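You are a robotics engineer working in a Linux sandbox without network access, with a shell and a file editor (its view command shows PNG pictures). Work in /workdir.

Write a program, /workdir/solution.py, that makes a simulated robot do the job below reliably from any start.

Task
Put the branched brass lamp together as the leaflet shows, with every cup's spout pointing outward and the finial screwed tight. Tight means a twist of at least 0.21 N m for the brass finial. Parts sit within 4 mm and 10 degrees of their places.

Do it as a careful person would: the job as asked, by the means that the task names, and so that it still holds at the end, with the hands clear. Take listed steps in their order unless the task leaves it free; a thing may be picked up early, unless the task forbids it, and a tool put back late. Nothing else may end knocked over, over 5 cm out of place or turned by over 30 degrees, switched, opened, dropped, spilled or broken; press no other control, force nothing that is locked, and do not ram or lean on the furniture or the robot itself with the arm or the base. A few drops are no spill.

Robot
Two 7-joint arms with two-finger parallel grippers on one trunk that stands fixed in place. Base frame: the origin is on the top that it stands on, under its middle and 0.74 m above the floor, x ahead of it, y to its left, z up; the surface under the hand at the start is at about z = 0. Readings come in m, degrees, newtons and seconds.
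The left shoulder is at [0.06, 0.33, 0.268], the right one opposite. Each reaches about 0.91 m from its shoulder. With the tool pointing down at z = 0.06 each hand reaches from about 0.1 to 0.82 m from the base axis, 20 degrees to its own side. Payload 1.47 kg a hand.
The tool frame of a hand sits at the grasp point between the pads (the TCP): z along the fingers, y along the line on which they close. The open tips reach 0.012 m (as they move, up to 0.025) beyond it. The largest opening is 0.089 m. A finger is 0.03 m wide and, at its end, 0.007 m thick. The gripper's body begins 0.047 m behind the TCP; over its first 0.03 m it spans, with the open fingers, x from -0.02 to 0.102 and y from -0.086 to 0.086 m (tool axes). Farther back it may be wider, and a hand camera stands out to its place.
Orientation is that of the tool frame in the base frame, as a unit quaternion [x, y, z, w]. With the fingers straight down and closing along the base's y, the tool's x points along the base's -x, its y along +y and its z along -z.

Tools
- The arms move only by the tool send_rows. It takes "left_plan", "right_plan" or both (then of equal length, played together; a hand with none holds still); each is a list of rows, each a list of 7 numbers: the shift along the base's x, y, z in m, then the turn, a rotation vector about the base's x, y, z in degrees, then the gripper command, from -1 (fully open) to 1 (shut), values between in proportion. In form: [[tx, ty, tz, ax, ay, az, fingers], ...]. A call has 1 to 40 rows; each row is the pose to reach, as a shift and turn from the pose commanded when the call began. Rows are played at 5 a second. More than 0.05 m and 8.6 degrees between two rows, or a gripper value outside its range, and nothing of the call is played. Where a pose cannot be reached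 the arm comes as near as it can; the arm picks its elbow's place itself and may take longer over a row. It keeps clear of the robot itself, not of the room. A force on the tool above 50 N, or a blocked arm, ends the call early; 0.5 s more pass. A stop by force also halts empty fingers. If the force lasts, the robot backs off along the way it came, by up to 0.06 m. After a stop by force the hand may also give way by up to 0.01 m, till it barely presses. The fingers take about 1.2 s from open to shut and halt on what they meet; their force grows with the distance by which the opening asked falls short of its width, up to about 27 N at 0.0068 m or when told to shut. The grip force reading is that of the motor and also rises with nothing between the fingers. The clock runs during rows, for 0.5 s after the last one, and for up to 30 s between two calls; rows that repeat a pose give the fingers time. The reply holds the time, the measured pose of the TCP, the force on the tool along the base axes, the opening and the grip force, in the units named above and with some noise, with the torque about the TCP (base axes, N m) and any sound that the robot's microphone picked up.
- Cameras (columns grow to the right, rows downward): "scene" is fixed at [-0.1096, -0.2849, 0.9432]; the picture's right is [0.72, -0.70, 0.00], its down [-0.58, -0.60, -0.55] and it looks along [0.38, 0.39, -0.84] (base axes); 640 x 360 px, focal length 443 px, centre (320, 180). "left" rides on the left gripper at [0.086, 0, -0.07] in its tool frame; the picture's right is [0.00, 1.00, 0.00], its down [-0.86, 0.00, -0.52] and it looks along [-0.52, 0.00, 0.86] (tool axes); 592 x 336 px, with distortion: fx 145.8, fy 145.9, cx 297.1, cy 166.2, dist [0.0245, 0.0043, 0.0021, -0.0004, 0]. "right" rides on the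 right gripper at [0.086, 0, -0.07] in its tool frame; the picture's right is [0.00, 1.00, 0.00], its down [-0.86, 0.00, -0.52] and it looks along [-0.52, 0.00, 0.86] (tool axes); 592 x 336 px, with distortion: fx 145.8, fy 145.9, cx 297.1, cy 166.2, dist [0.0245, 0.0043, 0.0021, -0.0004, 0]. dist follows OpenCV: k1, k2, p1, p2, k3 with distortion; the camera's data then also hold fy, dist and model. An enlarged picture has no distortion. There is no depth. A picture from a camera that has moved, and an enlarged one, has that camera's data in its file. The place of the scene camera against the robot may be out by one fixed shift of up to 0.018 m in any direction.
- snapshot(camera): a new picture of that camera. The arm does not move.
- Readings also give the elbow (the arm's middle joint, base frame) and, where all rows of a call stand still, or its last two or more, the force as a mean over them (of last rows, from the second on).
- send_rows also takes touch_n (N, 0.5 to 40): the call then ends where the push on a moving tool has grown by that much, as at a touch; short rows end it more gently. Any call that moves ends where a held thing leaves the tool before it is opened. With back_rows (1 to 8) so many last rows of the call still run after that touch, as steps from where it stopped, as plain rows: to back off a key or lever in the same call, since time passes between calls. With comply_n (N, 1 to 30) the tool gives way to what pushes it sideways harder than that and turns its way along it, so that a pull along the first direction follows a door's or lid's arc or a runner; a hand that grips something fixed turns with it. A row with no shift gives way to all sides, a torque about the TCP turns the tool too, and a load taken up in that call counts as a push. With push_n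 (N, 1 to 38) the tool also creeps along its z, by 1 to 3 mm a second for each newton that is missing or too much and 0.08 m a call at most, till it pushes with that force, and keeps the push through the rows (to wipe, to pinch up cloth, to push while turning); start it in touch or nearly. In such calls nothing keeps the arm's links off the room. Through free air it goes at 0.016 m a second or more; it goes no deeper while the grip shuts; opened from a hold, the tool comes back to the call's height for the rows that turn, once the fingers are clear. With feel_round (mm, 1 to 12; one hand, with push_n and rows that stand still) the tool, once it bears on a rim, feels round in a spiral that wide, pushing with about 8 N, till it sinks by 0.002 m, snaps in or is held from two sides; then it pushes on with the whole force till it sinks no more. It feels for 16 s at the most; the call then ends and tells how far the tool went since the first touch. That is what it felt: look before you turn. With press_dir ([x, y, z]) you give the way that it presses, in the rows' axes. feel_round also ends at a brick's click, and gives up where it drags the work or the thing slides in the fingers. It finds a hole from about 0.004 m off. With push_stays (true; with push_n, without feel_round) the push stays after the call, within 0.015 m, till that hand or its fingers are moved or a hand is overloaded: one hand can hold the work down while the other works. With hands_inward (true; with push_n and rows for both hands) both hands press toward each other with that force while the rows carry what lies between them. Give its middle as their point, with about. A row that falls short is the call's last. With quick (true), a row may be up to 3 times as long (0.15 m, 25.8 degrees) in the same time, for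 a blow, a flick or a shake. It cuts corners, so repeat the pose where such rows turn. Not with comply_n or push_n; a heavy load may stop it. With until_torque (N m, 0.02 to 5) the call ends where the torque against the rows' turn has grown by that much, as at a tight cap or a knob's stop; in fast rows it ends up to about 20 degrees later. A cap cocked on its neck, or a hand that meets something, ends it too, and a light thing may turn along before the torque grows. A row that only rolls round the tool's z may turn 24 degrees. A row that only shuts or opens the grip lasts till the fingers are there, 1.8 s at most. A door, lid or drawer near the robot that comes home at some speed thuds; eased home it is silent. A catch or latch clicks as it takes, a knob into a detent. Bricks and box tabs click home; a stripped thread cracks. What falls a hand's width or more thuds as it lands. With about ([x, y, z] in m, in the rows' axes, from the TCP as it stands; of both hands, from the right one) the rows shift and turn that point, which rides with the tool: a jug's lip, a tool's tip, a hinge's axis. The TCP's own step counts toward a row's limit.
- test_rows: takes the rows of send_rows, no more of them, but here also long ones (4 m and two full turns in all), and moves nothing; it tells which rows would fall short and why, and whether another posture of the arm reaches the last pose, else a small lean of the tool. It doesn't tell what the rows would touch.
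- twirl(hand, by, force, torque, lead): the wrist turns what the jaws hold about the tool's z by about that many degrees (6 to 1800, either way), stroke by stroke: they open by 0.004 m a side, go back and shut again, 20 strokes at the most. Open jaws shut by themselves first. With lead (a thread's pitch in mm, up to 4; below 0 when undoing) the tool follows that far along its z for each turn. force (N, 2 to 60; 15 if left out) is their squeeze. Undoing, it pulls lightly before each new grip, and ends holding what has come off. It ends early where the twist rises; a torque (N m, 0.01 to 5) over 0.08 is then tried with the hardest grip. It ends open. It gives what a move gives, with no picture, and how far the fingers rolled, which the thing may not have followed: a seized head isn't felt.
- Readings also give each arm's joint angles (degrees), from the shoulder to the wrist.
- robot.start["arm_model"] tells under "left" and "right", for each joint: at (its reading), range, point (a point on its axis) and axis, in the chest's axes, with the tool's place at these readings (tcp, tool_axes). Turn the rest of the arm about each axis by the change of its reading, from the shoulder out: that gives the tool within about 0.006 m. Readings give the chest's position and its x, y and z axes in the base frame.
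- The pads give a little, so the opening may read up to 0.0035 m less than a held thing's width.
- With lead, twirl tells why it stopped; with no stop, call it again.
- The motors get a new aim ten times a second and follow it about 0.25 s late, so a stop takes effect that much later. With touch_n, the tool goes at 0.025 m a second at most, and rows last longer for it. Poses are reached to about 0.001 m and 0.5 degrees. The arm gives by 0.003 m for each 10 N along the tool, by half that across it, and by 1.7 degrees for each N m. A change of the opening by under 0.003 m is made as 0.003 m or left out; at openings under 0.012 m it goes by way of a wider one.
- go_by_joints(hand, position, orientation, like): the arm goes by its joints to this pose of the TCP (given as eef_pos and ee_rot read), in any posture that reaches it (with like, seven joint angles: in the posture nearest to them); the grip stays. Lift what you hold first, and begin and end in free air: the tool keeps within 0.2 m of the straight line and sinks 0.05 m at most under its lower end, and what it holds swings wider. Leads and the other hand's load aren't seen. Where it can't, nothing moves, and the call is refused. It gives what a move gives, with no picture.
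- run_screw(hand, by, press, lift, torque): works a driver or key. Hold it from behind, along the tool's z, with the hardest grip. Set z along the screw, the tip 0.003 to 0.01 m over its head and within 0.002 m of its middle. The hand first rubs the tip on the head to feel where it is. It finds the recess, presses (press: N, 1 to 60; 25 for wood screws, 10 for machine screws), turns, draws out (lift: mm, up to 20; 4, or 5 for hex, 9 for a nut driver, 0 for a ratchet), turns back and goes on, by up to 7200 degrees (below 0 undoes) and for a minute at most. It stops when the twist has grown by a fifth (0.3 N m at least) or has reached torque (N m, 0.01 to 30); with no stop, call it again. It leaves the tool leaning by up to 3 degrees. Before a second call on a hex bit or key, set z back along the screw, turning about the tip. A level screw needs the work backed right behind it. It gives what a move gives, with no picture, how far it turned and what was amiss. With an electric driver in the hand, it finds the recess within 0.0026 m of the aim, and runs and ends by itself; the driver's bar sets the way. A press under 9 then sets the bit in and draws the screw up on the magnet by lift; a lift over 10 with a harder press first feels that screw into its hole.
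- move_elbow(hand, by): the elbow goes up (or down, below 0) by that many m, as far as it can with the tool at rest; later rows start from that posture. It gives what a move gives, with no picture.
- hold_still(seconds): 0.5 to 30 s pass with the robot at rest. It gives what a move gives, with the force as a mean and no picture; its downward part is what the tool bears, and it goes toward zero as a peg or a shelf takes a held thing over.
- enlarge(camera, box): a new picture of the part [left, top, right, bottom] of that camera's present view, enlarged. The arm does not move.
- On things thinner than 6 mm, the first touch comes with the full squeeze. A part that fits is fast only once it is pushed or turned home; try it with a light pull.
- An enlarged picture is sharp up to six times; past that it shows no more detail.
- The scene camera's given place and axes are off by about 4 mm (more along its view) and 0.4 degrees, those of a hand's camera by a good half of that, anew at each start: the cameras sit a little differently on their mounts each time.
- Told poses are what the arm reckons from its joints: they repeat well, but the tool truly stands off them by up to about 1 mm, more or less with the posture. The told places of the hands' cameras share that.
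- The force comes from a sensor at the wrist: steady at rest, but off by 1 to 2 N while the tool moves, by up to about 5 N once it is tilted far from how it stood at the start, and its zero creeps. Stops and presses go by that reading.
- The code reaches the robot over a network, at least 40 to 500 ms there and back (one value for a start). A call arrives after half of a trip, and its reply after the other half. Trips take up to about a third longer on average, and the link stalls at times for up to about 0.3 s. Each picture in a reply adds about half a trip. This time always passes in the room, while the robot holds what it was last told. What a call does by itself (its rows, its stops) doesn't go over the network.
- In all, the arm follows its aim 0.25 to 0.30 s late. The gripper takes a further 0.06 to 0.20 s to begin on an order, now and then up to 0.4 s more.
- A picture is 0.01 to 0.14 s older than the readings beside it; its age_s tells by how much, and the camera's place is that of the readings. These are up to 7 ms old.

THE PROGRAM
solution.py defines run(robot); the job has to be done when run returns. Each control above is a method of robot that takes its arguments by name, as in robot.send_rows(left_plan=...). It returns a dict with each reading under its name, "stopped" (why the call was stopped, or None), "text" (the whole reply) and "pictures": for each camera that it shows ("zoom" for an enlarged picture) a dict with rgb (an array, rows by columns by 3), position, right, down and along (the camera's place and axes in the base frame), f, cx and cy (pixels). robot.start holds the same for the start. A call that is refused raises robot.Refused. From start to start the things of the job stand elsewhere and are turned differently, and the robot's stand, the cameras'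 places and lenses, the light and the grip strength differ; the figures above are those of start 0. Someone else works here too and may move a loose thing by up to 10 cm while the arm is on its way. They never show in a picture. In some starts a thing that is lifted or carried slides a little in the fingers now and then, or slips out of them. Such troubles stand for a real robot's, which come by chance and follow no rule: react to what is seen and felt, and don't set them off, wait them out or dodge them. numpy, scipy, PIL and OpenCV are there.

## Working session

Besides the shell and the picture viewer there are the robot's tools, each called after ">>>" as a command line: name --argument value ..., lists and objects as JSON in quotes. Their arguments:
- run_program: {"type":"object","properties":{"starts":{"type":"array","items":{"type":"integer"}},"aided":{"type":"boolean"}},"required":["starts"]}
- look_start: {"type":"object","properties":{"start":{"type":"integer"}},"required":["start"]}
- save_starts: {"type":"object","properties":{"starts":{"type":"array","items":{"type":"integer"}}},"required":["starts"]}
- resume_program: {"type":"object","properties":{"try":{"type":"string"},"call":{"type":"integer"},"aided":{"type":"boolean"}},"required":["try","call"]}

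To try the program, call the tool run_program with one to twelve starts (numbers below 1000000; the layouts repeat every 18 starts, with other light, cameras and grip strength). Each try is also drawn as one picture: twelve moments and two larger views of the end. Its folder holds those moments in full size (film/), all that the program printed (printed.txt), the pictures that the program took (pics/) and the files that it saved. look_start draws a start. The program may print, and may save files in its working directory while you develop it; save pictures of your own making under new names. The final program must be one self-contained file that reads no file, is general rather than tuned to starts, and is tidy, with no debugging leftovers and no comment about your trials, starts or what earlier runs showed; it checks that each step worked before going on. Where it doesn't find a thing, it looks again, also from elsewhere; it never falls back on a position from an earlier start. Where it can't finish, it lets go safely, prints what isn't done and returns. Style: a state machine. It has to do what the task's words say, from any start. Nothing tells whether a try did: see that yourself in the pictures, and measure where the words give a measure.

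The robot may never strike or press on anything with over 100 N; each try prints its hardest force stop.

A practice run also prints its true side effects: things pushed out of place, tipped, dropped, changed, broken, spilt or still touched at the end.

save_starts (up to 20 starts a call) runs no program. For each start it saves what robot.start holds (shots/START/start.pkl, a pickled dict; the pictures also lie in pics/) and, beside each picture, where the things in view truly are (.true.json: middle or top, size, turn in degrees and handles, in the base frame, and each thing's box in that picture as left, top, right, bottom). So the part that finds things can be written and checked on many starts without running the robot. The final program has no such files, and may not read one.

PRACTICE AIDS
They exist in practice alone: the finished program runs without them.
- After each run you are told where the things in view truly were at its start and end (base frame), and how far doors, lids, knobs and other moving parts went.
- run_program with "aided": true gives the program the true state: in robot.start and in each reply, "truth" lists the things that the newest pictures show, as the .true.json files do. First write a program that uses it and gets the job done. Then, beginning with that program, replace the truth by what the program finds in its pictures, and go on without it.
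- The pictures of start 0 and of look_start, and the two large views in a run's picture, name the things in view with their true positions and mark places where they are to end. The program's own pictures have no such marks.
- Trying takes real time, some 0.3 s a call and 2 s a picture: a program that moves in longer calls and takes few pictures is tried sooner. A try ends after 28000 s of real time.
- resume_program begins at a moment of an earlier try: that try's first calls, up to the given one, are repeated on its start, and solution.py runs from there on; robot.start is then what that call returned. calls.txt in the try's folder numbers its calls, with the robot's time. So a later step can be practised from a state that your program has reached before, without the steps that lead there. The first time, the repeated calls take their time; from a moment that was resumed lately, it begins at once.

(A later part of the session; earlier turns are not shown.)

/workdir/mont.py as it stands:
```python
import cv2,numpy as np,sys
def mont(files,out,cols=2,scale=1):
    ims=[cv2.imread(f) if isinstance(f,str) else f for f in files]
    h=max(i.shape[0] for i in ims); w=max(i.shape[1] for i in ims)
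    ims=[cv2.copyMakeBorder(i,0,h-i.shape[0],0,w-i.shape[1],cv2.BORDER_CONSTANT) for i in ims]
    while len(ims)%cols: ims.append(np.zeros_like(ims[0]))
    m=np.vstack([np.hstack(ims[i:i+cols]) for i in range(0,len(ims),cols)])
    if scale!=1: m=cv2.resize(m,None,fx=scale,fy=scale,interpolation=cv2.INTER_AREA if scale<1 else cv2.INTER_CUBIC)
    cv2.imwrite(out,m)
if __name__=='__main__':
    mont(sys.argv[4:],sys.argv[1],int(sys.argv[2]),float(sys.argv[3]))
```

```bash
cd /workdir && cat src/70*.py src/75*.py src/40*.py
```

```text
# ---------------------------------------------------------------- what is known of the table

class Table:
    """The things on the table; the foot and the parts that are fitted to it make up the lamp."""

    def __init__(self, shoulders):
        self.things = [Thing(POST, Pose())] + [Thing(PEDESTAL, Pose(level(p))) for p in shoulders]
        self.lamp = []

    def of(self, *kinds):
        return [thing for thing in self.things if thing.kind in kinds]

    def loose(self, *kinds):
        return [thing for thing in self.of(*kinds) if thing not in self.lamp]

    def fitted(self, *kinds):
        return [thing for thing in self.lamp if thing.kind in kinds]

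    def forget(self, thing):
        self.things.remove(thing)
        self.lamp = [part for part in self.lamp if part is not thing]

    @property
    def foot(self):
        return self.lamp[0]

    def floor(self, points):
        """The height of the table or of the tray under some points."""
        within = [np.all(np.abs(tray.pose.inv()(points)[..., :2]) < (0.135, 0.145), -1) for tray in self.of(*TRAYS)]
        return TRAY_FLOOR * np.any(within, 0)

    def ground(self, thing):
        """Raise a part that seems to be sunk into the floor; of poses that look alike, give it the handiest."""
        if thing.kind in (RING, BEAD) and thing.pose.tilt > 90:
            thing.pose = thing.pose.turned(turn(thing.pose.R[:, 0], 180), thing.middle)
        if not thing.kind.symmetry and 30 < thing.pose.tilt < 150:
            thing.pose = thing.pose * Pose(R=turn(UP, heading(thing.pose.R[2])))
        points = thing.points
        thing.pose = thing.pose.shifted((self.floor(points) - points[:, 2]).max(initial=0) * UP)

    def seats(self, kind):
        """The poses in the lamp that are meant for a kind of part."""
        if kind is ARM:
            return [hub.pose * hole for hub in self.fitted(HUB) for hole in HOLES]
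        if kind is CUP:
            return [arm.pose * SOCKET for arm in self.fitted(ARM)]
        return [Pose(level(self.foot.pose.p) + kind.seat * UP)]

    def places(self, kind):
        """The seats that are still open; a part on the rod may be turned in any way."""
        if kind.seat:
            return [Pose(self.seats(kind)[0].p, turn(UP, spin)) for spin in range(0, 360, 15)]
        return [seat for seat in self.seats(kind)
                if all(np.linalg.norm(thing.pose.p - seat.p) > 0.01 for thing in self.fitted(kind))]

    def sits_right(self, kind, pose):
        return any(np.linalg.norm(level(pose.p - seat.p)) < 0.005 and -0.007 < pose.p[2] - seat.p[2] < 0.003
                   and (pose.tilt if kind.seat else pose.degrees_to(seat)) < 7.5 for seat in self.seats(kind))

    def covered(self, thing):
        """Whether a loose part lies on top of a thing."""
        points = thing.points
        plan = cKDTree(points[:, :2])
        for other in self.loose(*LEAFLET_ORDER):
            apart, nearest = plan.query(other.points[:, :2])
            over = apart < 0.0015
            higher = other.points[over, 2] - points[nearest[over], 2]
            if other is not thing and len(higher) > 3 and np.median(higher) > 0:
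                return True
        return False

    def neighbours(self, things):
        """The loose parts that lie close to some things, the closest first."""
        tree = cKDTree(np.vstack([thing.points for thing in things]))
        gaps = {other: tree.query(other.points)[0].min() for other in self.loose(*LEAFLET_ORDER) if other not in things}
        return sorted((other for other in gaps if gaps[other] < 0.04), key=gaps.get)

    def measure(self, views, thing, doubt, guess=None, tries=40, slack=0.001):
        """Fit a thing to views in which the other things may hide it."""
        others = [other.body for other in self.things if other is not thing and other.kind is not WALL
                  and not (other.kind is FOOT and thing.kind is ROD_TIP)]
        result = fit(views, thing.kind.shape, guess or thing.pose, doubt, others, tries, slack * (len(views) > 1))
        TRACE('measure', thing, views, result)
        return result

    def refit(self, views, thing, loosely=True):
        """Correct the pose of a thing, which may also have rolled, tipped or spun; returns whether it is found."""
        upright = thing.pose.tilt < 3 and thing.kind is not ARM
        tight = spread([0.003, 0.003, 0.0007], [0.3, 0.3, 3]) if upright else spread([0.003, 0.003, 0.0015], 3)
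        result = self.measure(views, thing, tight)
        if loosely and result.found < 0.96 and thing.kind in (CUP, HUB, DISH):
            doubt = tight + spread(0, [0, 0, 9], result.pose.R)
            result = best_fit([result] + [self.measure(views, thing, doubt, result.pose * Pose(R=turn(UP, spin)), 16)
                                          for spin in spins(thing.kind)])
        if loosely and result.found < 0.75:
            result = best_fit([result, self.measure(views, thing, spread([0.004, 0.004, 0.003], 8))])
        if result.found > 0.62:
            thing.pose = result.pose
        return result.found > 0.62

    def move_lamp(self, to):
        shift = level(to - self.foot.pose.p)
        for thing in self.lamp:
            thing.pose = thing.pose.shifted(shift)

    def move_hub(self, pose):
        """Give the hub a new pose; its arms and cups go with it."""
        change = pose * self.fitted(HUB)[0].pose.inv()
        for thing in self.fitted(HUB, ARM, CUP):
            thing.pose = change * thing.pose

    def foot_guesses(self, zones):
        """Where the foot may stand: where it stood, else wherever the views show enough brass."""
        yield from [foot.pose.p for foot in self.fitted(FOOT)]
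        guesses = [guess for views, low, high in zones
                   for guess in Hull(views, 'brass', low, high, self.of(LEAFLET)).guesses(FOOT, False)]
        yield from [thing.pose.p for _, thing in sorted(guesses, key=lambda guess: -guess[0])[:6]]

    def follow_lamp(self, zones, views):
        """Find where the lamp stands and how its hub is turned; returns whether it was found."""
        before = [foot.pose.p for foot in self.fitted(FOOT)]
        for guess in self.foot_guesses(zones):
            if not self.lamp:
                self.lamp = [Thing(FOOT, Pose())]
                self.things.append(self.foot)
            self.move_lamp(guess)
            result = self.measure(showing(views, self.foot), self.foot, spread([0.004, 0.004, 0.002], [0.3, 0.3, 0]))
            if result.found > 0.7:
                self.move_lamp(result.pose.p)
                for hub in self.fitted(HUB):
                    self.follow_hub(views, hub.pose)
                return True
        for place in before:
            self.move_lamp(place)
        return False

    def follow_hub(self, views, start):
        def turn_hub(spin):
            self.move_hub(Pose(start.p, turn(UP, spin) @ start.R))
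            return np.mean([self.measure(showing(views, part), part, spread(0.002, [0.3, 0.3, 2])).found
                            for part in self.fitted(HUB, ARM)])

        if turn_hub(0) < 0.8:
            turn_hub(max(sorted(range(-30, 30, 5), key=abs), key=turn_hub))

    def check_lamp(self, views):
        """Strike off the fitted parts that are gone or askew, and take on those that have fallen into their places."""
        for thing in self.lamp[1:]:
            result = self.measure(showing(views, thing), thing, spread(0.002, [1, 1, 4]))
            askew = thing.kind is CUP and not self.sits_right(CUP, Pose(thing.pose.p, result.pose.R))
            if result.count > 60 and (result.found < 0.45 or askew):
                self.forget(thing)
        for kind in dict.fromkeys(LEAFLET_ORDER):
            for seat in self.places(kind)[:1 if kind.seat else 6]:
                if kind in lacking(LEAFLET_ORDER, self.things):
                    self.look_in_seat(views, kind, seat)
            if kind in lacking(LEAFLET_ORDER, self.lamp):
                break

    def look_in_seat(self, views, kind, seat):
        trials = [Thing(kind, seat * Pose(R=turn(UP, spin))) for spin in ([0] if kind is ARM else spins(kind))]
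        doubt = spread(0.002, [1, 1, 3 if kind is ARM else 8])
        best = best_fit(self.measure(showing(views, trial), trial, doubt) for trial in trials)
        if best.found > 0.75:
            thing = Thing(kind, Pose(seat.p, best.pose.R))
            self.things.append(thing)
            if self.sits_right(kind, thing.pose):
                self.lamp.append(thing)

    def spots(self, space, thing, R):
        """Poses at which a part, turned so or about the vertical from that, has free floor in easy reach."""
        edges = np.vstack([flat.points for flat in self.of(FOOT, *TRAYS)])
        low, high = edges.min(0) - [0.08, 0.18, 0], edges.max(0) + [0.14, 0, 0]
        grid = corners(np.arange(low[0], high[0], 0.01), np.arange(low[1], high[1], 0.01), [0])
        room = cKDTree(level(space.points[space.points[:, 2] < 0.1])).query(grid)[0]
        reach, from_lamp, away = (np.linalg.norm(level(grid - p), axis=1) for p in
                                  (space.hand.chain.point[0], self.foot.pose.p, thing.middle))
        merit = np.minimum(room, 0.08) - 0.3 * np.maximum(np.abs(reach - 0.42) - 0.1, 0) - 0.02 * away
        merit[(room < 0.03) | (from_lamp < 0.18) | (away < 0.03)] = -1
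        centre = level(R @ thing.kind.shape.middle) + (thing.kind.cloud @ R[2]).min() * UP
        poses = []
        while merit.max() > -0.1 and len(poses) < 60:
            spot = grid[merit.argmax()]
            spot = spot + self.floor(spot) * UP
            merit[np.linalg.norm(level(grid - spot), axis=1) < 0.05] = -1
            turned = [Pose(spot - centre, R).turned(turn(UP, spin), spot) for spin in range(0, 360, 30)]
            poses += [pose for pose in turned if space.tree.query(pose(thing.kind.cloud[::5]))[0].min() > 0.02]
        return poses


class Arms:
    """Both hands. One works at a time, while the other waits at its side."""

    def __init__(self, link):
        self.hands = [Hand(link, name) for name in ('left', 'right')]
        self.table = Table([hand.chain.point[0] for hand in self.hands])
        self.rest = {hand: stances(hand, [Pose([0.12, 0.86 * hand.side, 0.38], facing(85 * hand.side))])[0]
                     for hand in self.hands}

    def other(self, hand):
        return self.hands[hand is self.hands[0]]

    def space(self, hand, without=None):
        other = self.other(hand)
        shoulder, balls = other.chain.point[0], other.balls(self.rest[other].joints)[0]
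        things = [thing for thing in self.table.things if thing is not without]
        return Space(hand, things + [Thing(SHOULDER, Pose(level(shoulder)))], self.table.floor,
                     np.vstack([np.linspace(shoulder, balls[0], 5), balls]))

    def route(self, hand, goal, joints, rise):
        """A pose above the hand, postures and a pose above the goal: no higher than is needed for plenty of room."""
        start, space = hand.pose, self.space(hand)
        heights = max(start.p[2], goal.p[2]) + 0.03 * np.arange(-12, 12)
        most, best = 0.002, (start, [], goal)
        for z, (top, first), (over, last) in zip(heights, space.ladder(start, hand.joints, heights * rise),
                                                 space.ladder(goal, joints, heights)):
            drawn_in = np.r_[(first[0] + last[0]) / 2, -25, 0, 110, 0, 95, (first[6] + last[6]) / 2]
            for postures in ([last], [drawn_in, last]):
                if heights[12] <= z <= 0.5 and most <= 0.024:
                    room = space.passage([first, *postures])
                    if room > most + 0.001:
                        most, best = room, (top, postures, over)
        return best

    def sidestep(self, hand):
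        """Move a little way toward where the hand has the most room."""
        space, start = self.space(hand), hand.joints
        poses = [hand.pose.shifted(0.05 * towards(way) + 0.02 * UP) for way in range(0, 360, 30)]
        ends, reached = hand.chain.solve(poses, [start] * len(poses))
        rooms = reached * [space.passage([0.7 * start + 0.3 * end, end]) for end in ends]
        if rooms.max() > 0:
            hand.glide(poses[rooms.argmax()])

    def travel(self, hand, goal, like=None):
        """Up, across by the joints and down to a pose."""
        joints, reached = hand.chain.solve([goal], None if like is None else [like])
        if not reached[0]:
            raise Trouble(f'the {hand.name} hand cannot reach its goal')
        rise = True
        for _ in range(4):
            top, postures, over = self.route(hand, goal, joints[0], rise)
            if not postures:
                self.sidestep(hand)
            elif top.p[2] < hand.pose.p[2] + 0.003 or hand.approach(top):
                break
            else:
                rise = False
        else:
            raise Trouble(f'there is no free way for the {hand.name} hand')
        for posture in postures:
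            hand.swing_to(posture)
        if over.p[2] > goal.p[2] + 0.003:
            hand.glide(goal)

    def park(self, hand):
        if np.abs(hand.joints - self.rest[hand].joints).max() > 10:
            self.travel(hand, self.rest[hand].pose)

    def send(self, hand, goal, like=None):
        self.park(self.other(hand))
        self.travel(hand, goal, like)

    def photograph(self, hand, round_number):
        """A zone: views of a hand's half of the table, from other places and farther out in each round."""
        dx, dy, z, wide = [(0, 0, 0.38, 0.72), (0.06, -0.15, 0.38, 0.8), (0.03, 0.1, 0.42, 0.85)][round_number % 3]
        box = [(0.02, 0.68), sorted((-0.12 * hand.side, wide * hand.side)), (0, 0.07)]
        views = []
        for x, y in [(0.414, 0.5), (0.214, 0.5), (0.214, 0.14), (0.414, 0.14)]:
            self.send(hand, Pose([x + dx, (y + dy) * hand.side, z], facing(0)))
            views.append(hand.look(corners(*box), 3.3))
        return views, *np.transpose(box)


# ---------------------------------------------------------------- pictures

def stitch(tiles):
    """One picture, its focal length and its centre from enlargements taken at one place."""
    f = float(tiles[0]['f'])
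    centres = [np.array([tile['cx'], tile['cy']], float) - 0.5 for tile in tiles]
    if len(tiles) == 1:
        return np.asarray(tiles[0]['rgb']), f, centres[0]
    scales = [f / tile['f'] for tile in tiles]
    low = np.min([-k * c for k, c in zip(scales, centres)], 0)
    high = np.max([k * (PICTURE - 2 - c) for k, c in zip(scales, centres)], 0)
    size = tuple((high - low).astype(int).tolist())
    total, weights = 0, 0
    for tile, k, c in zip(tiles, scales, centres):
        warp = np.c_[k * np.eye(2), -k * c - low]
        rgb = np.asarray(tile['rgb'], np.float32)
        inward = cv2.distanceTransform(np.pad(np.ones(rgb.shape[:2], np.uint8), 1), cv2.DIST_L1, 3)[1:-1, 1:-1]
        weight = cv2.warpAffine(inward, warp, size)[..., None] + 1e-4
        total = total + weight * cv2.warpAffine(rgb, warp, size, borderMode=cv2.BORDER_REPLICATE)
        weights = weights + weight
    return np.round(total / weights).astype(np.uint8), f, -low


class View:
    """An undistorted picture with the pose of its camera (x right, y down, z along)."""

    def __init__(self, rgb, f, centre, tool, mount, opening):
        self.rgb, self.f, self.centre = rgb, f, centre
        self.tool, self.camera = tool, tool * mount
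        self.fingers = [(fingers(opening), tool)]
        self.load = []
        self.size = np.array(self.rgb.shape[1::-1])
        smooth = cv2.GaussianBlur(self.rgb.astype(np.float32), (0, 0), 0.9)
        self.tone = np.log(smooth + 14)

    def project(self, points):
        q = (np.asarray(points) - self.camera.p) @ self.camera.R
        depth = np.maximum(q[..., 2], 1e-3)
        return self.f * q[..., :2] / depth[..., None] + self.centre, depth

    def inside(self, pixels, margin=0):
        return np.all((pixels >= margin) & (pixels <= self.size - 1 - margin), axis=-1)

    def ray(self, pixels):
        q = (np.asarray(pixels, float) - self.centre) / self.f
        return unit(np.concatenate([q, np.ones_like(q[..., :1])], -1) @ self.camera.R.T)

    def on_level(self, pixels, z):
        ray = self.ray(pixels)
        return self.camera.p + ray * ((z - self.camera.p[2]) / ray[..., 2:])

    def likeness(self, colour, known):
        """How much each pixel looks like brass or like a blue tray; far below 0 on the hand and on known shapes."""
        yellow = self.tone @ np.array([0.6, 0.4, -1], np.float32)
        yellow -= np.median(yellow[(yellow > -0.1) & (yellow < 0.4)])
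        result = np.clip((yellow - 0.15) / 0.22 if colour == 'brass' else (-yellow - 0.2) / 0.2, 0, 1)
        result = cv2.morphologyEx(result, cv2.MORPH_CLOSE, np.ones((7, 7), np.uint8))
        covered = np.zeros(result.shape, np.uint8)
        for shape, pose in [*self.fingers, *self.load, *known]:
            corners = pose(shape.points)[shape.faces]
            pixels, depth = self.project(corners[self.faces_front(shape, pose)])
            for face in np.round(pixels[depth.min(1) > 0.02]).astype(np.int32):
                cv2.fillConvexPoly(covered, face, 1)
        return np.where(cv2.dilate(covered, np.ones((5, 5), np.uint8)), np.float32(-100), result)

    def faces_front(self, shape, pose):
        eye = pose.inv()(self.camera.p)
        return np.einsum('ij,ij->i', shape.normals, eye - shape.points[shape.faces[:, 0]]) > 0

    def flattened(self, image, corner, cell, size):
        """An image of this view, laid on a level grid; far below 0 outside it."""
        lens = np.array([[self.f, 0, self.centre[0]], [0, self.f, self.centre[1]], [0, 0, 1]])
        warp = lens @ self.camera.R.T @ np.c_[cell * EY, cell * EX, corner - self.camera.p]
        return cv2.warpPerspective(image, warp, (int(size[1]), int(size[0])), borderValue=-100,
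                                   flags=cv2.INTER_LINEAR | cv2.WARP_INVERSE_MAP)

    def hidden(self, points, shape, pose, slack=0.0012):
        """Which points have the shape between them and the camera."""
        pixels, depth = self.project(points)
        result = np.zeros(len(pixels), bool)
        flat, far = self.project(pose(shape.points))
        if far.min() > depth.max() or np.any(flat.min(0) > pixels.max(0)) or np.any(flat.max(0) < pixels.min(0)):
            return result
        faces = shape.faces[self.faces_front(shape, pose)]
        flat, far = flat[faces], far[faces]
        keep = far.min(1) > 0.002
        flat, far = flat[keep], far[keep]
        low, high = flat.min(1), flat.max(1)
        i, t = np.nonzero((pixels[:, None, 0] >= low[:, 0]) & (pixels[:, None, 0] <= high[:, 0])
                          & (pixels[:, None, 1] >= low[:, 1]) & (pixels[:, None, 1] <= high[:, 1]))
        d = flat[t] - pixels[i, None]
        e = np.roll(d, -1, axis=1)
        share = np.roll(d[..., 0] * e[..., 1] - d[..., 1] * e[..., 0], -1, axis=1)
        total = share.sum(1, keepdims=True)
        share = share / np.where(np.abs(total) < 1e-9, np.inf, total)
        covered = (share.min(1) > 1e-6) & ((share / far[t]).sum(1) * (depth[i] - slack) > 1)
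        result[i[covered]] = True
        return result


class Edges:
    """The edges that a shape at a pose should show in a view, and the true ones near each."""

    CHOICES = 6

    def __init__(self, view, shape, pose, reach, others=(), count=260):
        eye = pose.inv()(view.camera.p)
        self.scale = view.f / max(view.project(pose(shape.middle))[1], 0.03)
        spacing = max(3.0 / self.scale, 12 * shape.radius / count)
        edge, share, rim = shape.outline(eye, spacing)
        ends = pose(shape.points[shape.edges[edge]])
        points = ends[:, 0] + share[:, None] * (ends[:, 1] - ends[:, 0])
        pixels, depth = view.project(points)
        along = unit(view.project(points + 1e-4 * unit(ends[:, 1] - ends[:, 0]))[0] - pixels)
        normal = np.c_[along[:, 1], -along[:, 0]]
        outward = view.project(points + 1e-4 * shape.flanks[edge].sum(1) @ pose.R.T)[0] - pixels
        normal *= np.where(np.einsum('ij,ij->i', normal, outward) < 0, -1, 1)[:, None]
        keep = np.flatnonzero(view.inside(pixels, 4) & (depth > 0.02))
        for other, place in [(shape, pose), *others, *view.fingers, *view.load]:
            if len(keep):
                keep = keep[~view.hidden(points[keep], other, place)]
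        self.view, self.edge, self.share, self.rim = view, edge[keep], share[keep], rim[keep]
        self.points, self.pixels, self.normal = points[keep], pixels[keep], normal[keep]
        q = (self.pixels - view.centre) / view.f
        self.pull = (np.c_[self.normal, -np.einsum('ij,ij->i', self.normal, q)]
                     @ view.camera.R.T) * (view.f / depth[keep])[:, None]
        self.offset = np.zeros((len(keep), self.CHOICES))
        self.strength = np.zeros((len(keep), self.CHOICES))
        if len(keep):
            self.search(int(np.clip(reach * self.scale, 5, 70)))

    def search(self, reach):
        steps = np.arange(-reach - 2, reach + 3)
        along = np.c_[-self.normal[:, 1], self.normal[:, 0]]
        line = self.pixels[:, None] + steps[:, None] * self.normal[:, None]
        tone = 0
        for side in (-2, 0, 2):
            at = (line + side * along[:, None]).astype(np.float32)
            tone = tone + cv2.remap(self.view.tone, at, None, cv2.INTER_LINEAR,
                                    borderMode=cv2.BORDER_REPLICATE) / 3
        slope = (tone[:, 2:] - tone[:, :-2]) / 2
        grey = slope.mean(2)
        change = np.sqrt(grey ** 2 + 3 * ((slope - grey[..., None]) ** 2).mean(2))
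        before, here, after = change[:, :-2], change[:, 1:-1], change[:, 2:]
        peak = np.where((here >= before) & (here > after), np.maximum(here - 0.012, 0), 0)
        exact = steps[2:-2] + np.clip(0.5 * (before - after) / np.minimum(before - 2 * here + after, -1e-9), -1, 1)
        best = np.argsort(-peak, axis=1)[:, :self.CHOICES]
        self.offset = np.take_along_axis(exact, best, 1)
        peak = np.take_along_axis(peak, best, 1)
        self.strength = peak / (peak + 0.035)


class Fit:
    """The result of fitting a shape: its pose, the share of its edges that were found and how many should show."""

    def __init__(self, pose, found, count):
        self.pose, self.found, self.count = pose, found, count


def best_fit(fits):
    return max(fits, key=lambda result: result.found - 1.5 / np.sqrt(result.count + 1))


def spread(shift, degrees, axes=np.eye(3)):
    """How far a guessed pose may be off: a matrix that takes unit noise to a shift and a turn."""
    result = np.zeros((6, 6))
    result[:3, :3] = axes * np.maximum(np.broadcast_to(shift, 3), 1e-6)
    result[3:, 3:] = axes * np.radians(np.maximum(np.broadcast_to(degrees, 3), 1e-3))
    return result


def fit(views, shape, guess, doubt, others=(), tries=40, slack=0.0):
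    """Move a shape from a guessed pose, within the doubt about it, until its edges match the views.

    others are shapes with poses that may hide it; slack is how far the views may disagree.
    """
    pivot = guess(shape.middle)
    reach = 2.5 * (np.linalg.norm(doubt[:3], 2) + 0.5 * shape.radius * np.linalg.norm(doubt[3:], 2) + slack)
    rng = np.random.default_rng(1)
    size = 6 + 2 * len(views) * (slack > 0)
    state, pose = np.zeros(size), guess
    for stage in range(3):
        sets = [Edges(view, shape, pose, reach, others) for view in views]
        count = sum(len(s.points) for s in sets)
        if count < 12:
            return Fit(guess, 0.0, count)
        about = pivot + doubt[:3] @ state[:6]
        J = np.vstack([np.c_[s.pull, np.cross(s.points - about, s.pull)] for s in sets]) @ doubt
        if slack:
            J = np.c_[J, block_diag(*[slack * s.scale * s.normal for s in sets])]
        offset = np.vstack([s.offset for s in sets]) - (J[:, 6:] @ state[6:])[:, None]
        strength = np.vstack([s.strength for s in sets])
        widest = max(reach * max(s.scale for s in sets) / 4, 1.5)
        starts = np.zeros((tries if stage == 0 else max(tries // 4, 1), size))
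        starts[1:, :6] = rng.normal(size=(len(starts) - 1, 6))
        if stage:
            starts[1:] *= np.minimum(1, widest / np.maximum(np.sqrt((J ** 2).mean(0)), 1e-6))
        for width in np.geomspace(min(widest, 12), 1.0, 14):
            miss = offset - (starts @ J.T)[..., None]
            weight = strength * np.exp(-0.5 * (miss / width) ** 2)
            weight /= weight.sum(2, keepdims=True) + 0.15
            trust = 0.25 / width ** 2
            normal = trust * (J.T * weight.sum(2)[:, None]) @ J + np.eye(size)
            force = trust * (weight * miss).sum(2) @ J - (state + starts)
            starts += np.linalg.solve(normal, force[..., None])[..., 0]
        miss = offset - (starts @ J.T)[..., None]
        match = (strength * np.exp(-0.5 * (miss / 1.3) ** 2)).max(2)
        best = np.argmax(match.sum(1) - ((state + starts) ** 2).sum(1))
        state = state + starts[best]
        step = doubt @ state[:6]
        pose = guess.turned(Rotation.from_rotvec(step[3:]).as_matrix(), pivot).shifted(step[:3])
        reach = max(reach / 3, 0.0012 + 2 * slack)
    return Fit(pose, float((match[best] > 0.2).mean()), count)
```

```bash
cd /workdir && ls runs/020_start30 | grep -v '^v[0-9]' ; grep -E '^ *[0-9]+\.[0-9] #' runs/020_start30/log.txt | awk '{split($2,a,"#"); if (a[2]>=515 && a[2]<=570) print}' | cut -c1-260
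```

```text
calls.txt
film
film.png
log.txt
pics
printed.txt
solution.py
start.pkl
states.pkl
views.pkl
 778.1 #516    fit arm [72] found 0.88 n 181 [ 365.  -454.7   17.8] moved [-0.4  0.4 -1. ] [ 0.3  0.1 -0.1]
 778.1 #516    fit tray [72] found 0.93 n 155 [ 348.3 -228.8   12.6] moved [-1.   1.6 -0.8] [ 0.  -0.2 -0.1]
 787.2 #521    regard arm 73 found 0.91 n 181 grip [ 1.4 -0.2 16.6] moved [ 0.9 -0.2  0.6] [-0.5 -0.1 -0.2] w 22.4
 787.2 #521 STATE carry right arm 9 cpu 0.2 
 795.3 #524 STATE plug right arm 9 cpu 0.2 price 0.5 lean 10 az -60 q [ 58. -11.  -1. 144.  13.  43. 108.]
 795.3 #528    fit foot [74] found 0.95 n 82 [335.6  62.1 118. ] moved [ 0.3 -1.8  0. ] [-0.  -0.1 -0. ]
 799.2 #531    regard arm 75 found 0.93 n 180 grip [ 1.9 -0.2 16.1] moved [ 0.5 -0.  -0.5] [-0.1 -0.2 -0.3] w 22.4
 799.2 #531    fit hub [75] found 0.92 n 110 [335.   63.   99.4] moved [-0.   0.8 -0.2] [-0.  -0.   0.1]
 801.9 #534    regard arm 76 found 0.94 n 177 grip [ 2.1 -0.2 15.9] moved [ 0.2 -0.  -0.2] [-0.1 -0.3 -0. ] w 22.4
 801.9 #534    fit hub [75, 76] found 0.95 n 206 [335.   63.7  98.9] moved [-0.1  0.7 -0.5] [-0.   0.  -0.6]
 807.1 #537    call send_rows {'touch_n': 2.5} [252.4  16.  164.9] F [0.0, 0.6, 1.1] M [-0.09, 0.01, 0.03] w 0.0224 | row 4: TOUCH 
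 808.5 #538    call send_rows {'touch_n': 2.5} [252.8  16.2 164.4] F [0.1, 0.8, 0.2] M [-0.14, 0.05, 0.03] w 0.0227 | row 3: TOUCH 
 808.5 #538    entry off [0.6 1.1 1.5] [ 0.2 -0.2  0.3] short 9.2 F [0.1 0.8 0.2] M [-0.14  0.05  0.03]
 813.6 #539    call send_rows {'push_n': 8, 'feel_round': 3, 'press_dir': [0, 0, -1]} [247.9  14.5 147.5] F [-0.2, 0.4, 1.0] M [-0.09, -0.05, -0.01] w 0.0231 | row 2: it sank and bears again, or is held from two sides {'the right tool went since the first touc
 813.6 #539    round off [ 0.1  2.  -3.3] [ 5.  -7.5  0.1] short 9.2 F [-0.2  0.4  1. ] M [-0.09 -0.05 -0.01]
 815.1 #540    call send_rows {'touch_n': 8} [247.3  15.1 146.6] F [0.3, 0.4, 0.1] M [-0.08, -0.01, -0.01] w 0.0231 | row 3: TOUCH 
 816.4 #541    call send_rows {'touch_n': 3} [247.3  15.2 146.7] F [0.1, 0.4, 0.6] M [-0.08, -0.02, -0.01] w 0.0231 | row 2: TOUCH 
 818.7 #542    seated off [-0.9  2.8  5.2] [ 5.8 -8.7  0.1] short 0.0 F [-4.7 -2.2  5.9] M [ 0.07 -0.28 -0.01]
 818.7 #543    regard arm 77 found 0.96 n 182 grip [ 1.9  0.1 14. ] moved [-0.2  0.3 -1.9] [ 7.2  0.2 -0.4] w 24.1
 818.7 #543 PRINT plug: the arm does not come to rest at its place
 818.7 #543 STATE recover right arm 9 cpu 0.7 
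 821.1 #544    call hold_still {'seconds': 1} [246.3  14.8 138.8] F [-4.1, -1.6, 5.8] M [0.07, -0.28, 0.01] w 0.0241 |  
 824.8 #551    regard arm 78 found 0.91 n 183 grip [ 1.5 -0.  13.6] moved [-0.4 -0.1 -0.3] [-5.3  0.   0.7] w 22.7
 824.8 #551 STATE survey right arm 9 cpu 0.5 
```

```bash
cd /workdir && cat dev.py; cat t19.py; ls exp; cat exp/e8.py 2>/dev/null | cut -c1-200 | head -30
```

```text
import glob,os,sys,time
for _f in sorted(glob.glob('/workdir/src/[0-9]*.py')): exec(compile(open(_f).read(),_f,'exec'))
import pickle
exec(open('/workdir/exp/state.py').read())
TRACE=lambda *a:None
from mont import mont
np.set_printoptions(precision=4,suppress=True,linewidth=200)
def load(run,name='log.pkl'): return pickle.load(open(glob.glob(f'/workdir/runs/{run}*')[0]+'/'+name,'rb'))
def told(pic):
    return Pose(pic['position'],Rotation.from_matrix(np.array([pic['right'],pic['down'],pic['along']]).T).as_matrix())
def draw(view,items,im=None,gain=1.3,up=1,others=()):
    if im is None:
        im=np.clip(view.rgb[:,:,::-1]*float(gain),0,255).astype(np.uint8)
        if up!=1: im=cv2.resize(im,None,fx=up,fy=up,interpolation=cv2.INTER_CUBIC)
    for shape,pose in items:
        e=Edges(view,shape,pose,0.001,others)
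        ok=(e.strength*np.exp(-.5*(e.offset/1.3)**2)).max(1)>.2 if len(e.points) else []
        for p,k in zip(e.pixels,ok):
            cv2.circle(im,tuple(int(x) for x in np.round(((p+.5)*up-.5)*16)),16,(255,255,0) if k else (0,0,255),-1,cv2.LINE_AA,4)
    return im
def ortho(view,o,ex,ey,xr,yr,res=0.0001,grid=0.005,gain=1.0):
    xs=np.arange(xr[0],xr[1],res); ys=np.arange(yr[1],yr[0],-res)
    P=np.array(o)+xs[None,:,None]*np.array(ex)+ys[:,None,None]*np.array(ey)
    uv=view.project(P)[0].astype(np.float32)
    im=cv2.remap(np.clip(view.rgb[:,:,::-1]*float(gain),0,255).astype(np.uint8),uv,None,cv2.INTER_CUBIC)
    if grid:
        ov=im.copy()
        for x in np.arange(np.ceil(xr[0]/grid),xr[1]/grid)*grid:
            u=int(round((x-xr[0])/res)); cv2.line(ov,(u,0),(u,im.shape[0]),(255,255,255),1)
            for I in (im,ov): cv2.putText(I,'%d'%round(x*1e3),(u+1,12),0,.35,(0,255,255),1)
        for y in np.arange(np.ceil(yr[0]/grid),yr[1]/grid)*grid:
            v=int(round((yr[1]-y)/res)); cv2.line(ov,(0,v),(im.shape[1],v),(255,255,255),1)
            for I in (im,ov): cv2.putText(I,'%d'%round(y*1e3),(1,v-2),0,.35,(0,255,255),1)
        im=cv2.addWeighted(im,.7,ov,.3,0)
    return im
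def toolpose(l,h=None):
    h=h or l['hand']; return Pose(l['r'][h+'_eef_pos'],Rotation.from_quat(l['r'][h+'_ee_rot']).as_matrix())
from scipy.optimize import least_squares
def shapefit(make,v0,obs,prior=1.0,rounds=3,free=None,reach=0.0015):
    """obs: list of (views, pose, doubt or None, key); fits shape parameters and poses."""
    v=np.array(v0,float); v0=v.copy(); poses=[o[1] for o in obs]
    for rd in range(rounds):
        rows=[]
        for i,(views,_,D,key) in enumerate(obs):
            sh=make(v,key); shs=[make(v+0.05*np.eye(len(v))[j],key) for j in range(len(v))]
            if D is not None and rd==0: poses[i]=fit(views,sh,poses[i],D).pose
            for w in views:
                e=Edges(w,sh,poses[i],reach,count=500)
                if not len(e.points): continue
                def pts(s):
                    en=poses[i](s.points[sh.edges[e.edge]]); return en[:,0]+e.share[:,None]*(en[:,1]-en[:,0])
                Js=np.array([((pts(s)-e.points)*e.pull).sum(1)/0.05 for s in shs]).T
                Jp=np.zeros((len(Js),6*len(obs)))
                if D is not None: Jp[:,6*i:6*i+6]=np.c_[e.pull,np.cross(e.points-poses[i](sh.middle),e.pull)]@D
                rows.append((np.c_[Js*prior,Jp],e.offset,e.strength))
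        J=np.vstack([r[0] for r in rows]); off=np.vstack([r[1] for r in rows]); st=np.vstack([r[2] for r in rows])**2
        x=np.zeros(J.shape[1]); x0=np.r_[(v-v0)/prior,np.zeros(6*len(obs))]
        for wd in np.geomspace(4 if rd==0 else 2,1.2,15):
            miss=off-(J@x)[:,None]; W=st*np.exp(-.5*(miss/wd)**2); W/=W.sum(1,keepdims=True)+.1
            x+=np.linalg.solve(.25/wd**2*(J.T*W.sum(1))@J+np.eye(len(x)),.25/wd**2*(W*miss).sum(1)@J-(x+x0))
        for i,(views,_,D,key) in enumerate(obs):
            if D is not None:
                s=D@x[len(v)+6*i:len(v)+6*i+6]; poses[i]=poses[i].turned(Rotation.from_rotvec(s[3:]).as_matrix(),poses[i](make(v,key).middle)).shifted(s[:3])
        v=v+x[:len(v)]*prior
    print('rms',np.sqrt((W*miss**2).sum()/W.sum()),'inl',(W.sum(1)>.3).mean())
    return v,poses
def calib(ls):
    o=[]
    for l in ls:
        v=View(l['pic'],MOUNT); f=fit([v],fingers(l['r'][l['hand']+'_width']),Pose(),spread([.003,.003,.005],[.1,.1,.2],MOUNT.R),tries=100)
        C=MOUNT.inv()*f.pose.inv()*MOUNT; print('calib',l['hand'],l['tag'],C.p*1e3,Rotation.from_matrix(C.R).as_rotvec(degrees=True),round(f.found,2),f.count); o.append(C)
    return o
class views:
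    def __init__(self,run,start=None):
        self.d=glob.glob(f'/workdir/runs/{run}*' if start is None else f'/workdir/runs/{run}_start{start}')[0]
        self.L=pickle.load(open(self.d+'/views.pkl','rb'))
    def __len__(self): return len(self.L)
    def __getitem__(self,n):
        if isinstance(n,slice): return [self[k] for k in range(len(self.L))[n]]
        l=self.L[n]; n%=len(self.L)
        tool=Pose(*l['tool']); v=View(cv2.imread(self.d+'/v%03d.png'%n)[:,:,::-1].copy(),l['f'],l['centre'],tool,Pose(*l['mount']),l['width'])
        v.load=[(KINDS[l['held'][0]].shape,tool*Pose(*l['held'][1]))] if l.get('held') else []; v.info=l; v.number=n; return v
def truths(s):
    import json
    d={}
    for f in glob.glob(f'/workdir/shots/{s%18}/pics/*.true.json'):
        for t in json.load(open(f))['things']: d[(t['name'],tuple(t['centre']))]=t
    return list(d.values())
def calibrated(run,s,rot=False):
    V=views(run,s); F=np.array([t for t in truths(s) if 'foot' in t['name']][0]['centre'])*[1,1,0]
    for k in (0,8):
        v=V[k]; w=v.info['width']; keep=v.fingers; v.fingers=[]
        f=fit([v],fingers(w),v.tool,spread([.003,.003,.005],[.1,.1,.3],v.camera.R),tries=100); v.fingers=keep
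        mount=f.pose.inv()*v.camera; A=[];b=[]
        for u in V[k+5:k+8]:
            u.camera=u.tool*mount
            g=fit([u],FOOT.shape,Pose(F),spread(.004,[.5,.5,0]))
            A.append(np.c_[np.eye(3),np.cross(g.pose.p-u.tool.p,u.tool.R.T).T]); b.append(g.pose.p)
        A=np.vstack(A+[np.c_[np.zeros((3,3)),np.eye(3)*.1]]); b=np.concatenate(b+[np.zeros(3)])
        x=np.linalg.lstsq(A,b,rcond=None)[0]
        if rot: mount=mount.turned(Rotation.from_rotvec(x[3:]).as_matrix(),np.zeros(3))
        for u in V[k:k+8]: u.camera=u.tool*mount
    return V,F
def rundir(run,s): return glob.glob(f'/workdir/runs/{run}*_start{s}')[0]
class FakeRobot:
    Refused=KeyError
    def __init__(self,start): self.start=start
def offline(run,s,k=-1):
    d=rundir(run,s); job=Job(FakeRobot(pickle.load(open(d+'/start.pkl','rb'))))
    st=pickle.load(open(d+'/states.pkl','rb')); state=load_state(job,st[k][1]); return job,state
def mm(v): return np.round(np.asarray(v)*1e3,1)
def put(hand,joints):
    p,R=hand.chain.forward(joints)[:2]; r=hand.link.readings; hand.bias=np.zeros(3)
    r[hand.name+'_joint angles']=list(joints); r[hand.name+'_eef_pos']=p[0]; r[hand.name+'_ee_rot']=Rotation.from_matrix(R[0]).as_quat()
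exec(open('dev.py').read())
def show(run,s,ns,out='m0.png',h=420,cols=3):
    V=views(run,s); ims=[]
    for n in ns:
        v=V[n]; v.load=[]
        im=draw(v,[(KINDS[k].shape,Pose(*p)) for k,p in v.info['fits'] if k in KINDS])
        cv2.putText(im,str(n),(5,20),0,.7,(255,255,255),2)
        k=min(640/im.shape[1],h/im.shape[0]); im=cv2.resize(im,None,fx=k,fy=k,interpolation=cv2.INTER_AREA)
        c=np.zeros((h,640,3),np.uint8); c[:im.shape[0],:im.shape[1]]=im[:h,:640]; ims.append(c)
    while len(ims)%cols: ims.append(ims[0]*0)
    cv2.imwrite(out,np.vstack([np.hstack(ims[i:i+cols]) for i in range(0,len(ims),cols)]))
if __name__=='__main__':
    show(sys.argv[1],sys.argv[2],[int(a) for a in sys.argv[3:]],cols=2)
e0.py
e1.py
e2.py
e3.py
e4.py
e5.py
e6.py
e7.py
e8.py
e9.py
kin0.py
lib0.py
log.py
state.py
import re
def run(robot):
    job = Job(robot); job.prepare()
    arms = job.arms; L, R = arms.hands
    out = []
    for hand in (R, L):
        s = -hand.side
        for az, lean in [(0, 0), (60, 0), (120, 0), (-60, 0), (-140, 0), (0, 25), (60, -25), (60, 25), (0, -25)]:
            Rr = facing(az * s, lean)
            home = Pose([0.3, 0.0, 0.33], Rr)
            try: arms.send(hand, home)
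            except Trouble as t: log('skip', az, lean, t); continue
            for z in (0.03, 0.12, 0.22, 0.32):
                for bearing in (-10, -50, -90):
                    if az not in (0, 60, 120) and z in (0.12,): continue
                    d = towards(bearing * s)
                    c = np.array([0.06, 0.33 * s, z])
                    poses = [Pose(c + r * d, Rr) for r in np.arange(0.3, 0.06, -0.01)]
                    r = hand.link('test_rows', **hand.rows(poses, hand.pose))
                    m = re.search(r'\(row (\d+): ([^;]*);', r['text'])
                    k = int(m.group(1)) - 1 if m else len(poses)
                    out.append((hand.name, az, lean, z, bearing, k, m and m.group(2), [(p.p, p.R) for p in poses], hand.joints, arms.other(hand).joints))
                    log(hand.name, az, lean, z, bearing, 'r', round(0.3 - 0.01 * k, 2), m and m.group(2))
        pickle.dump(out, open('probe.pkl', 'wb'))
```

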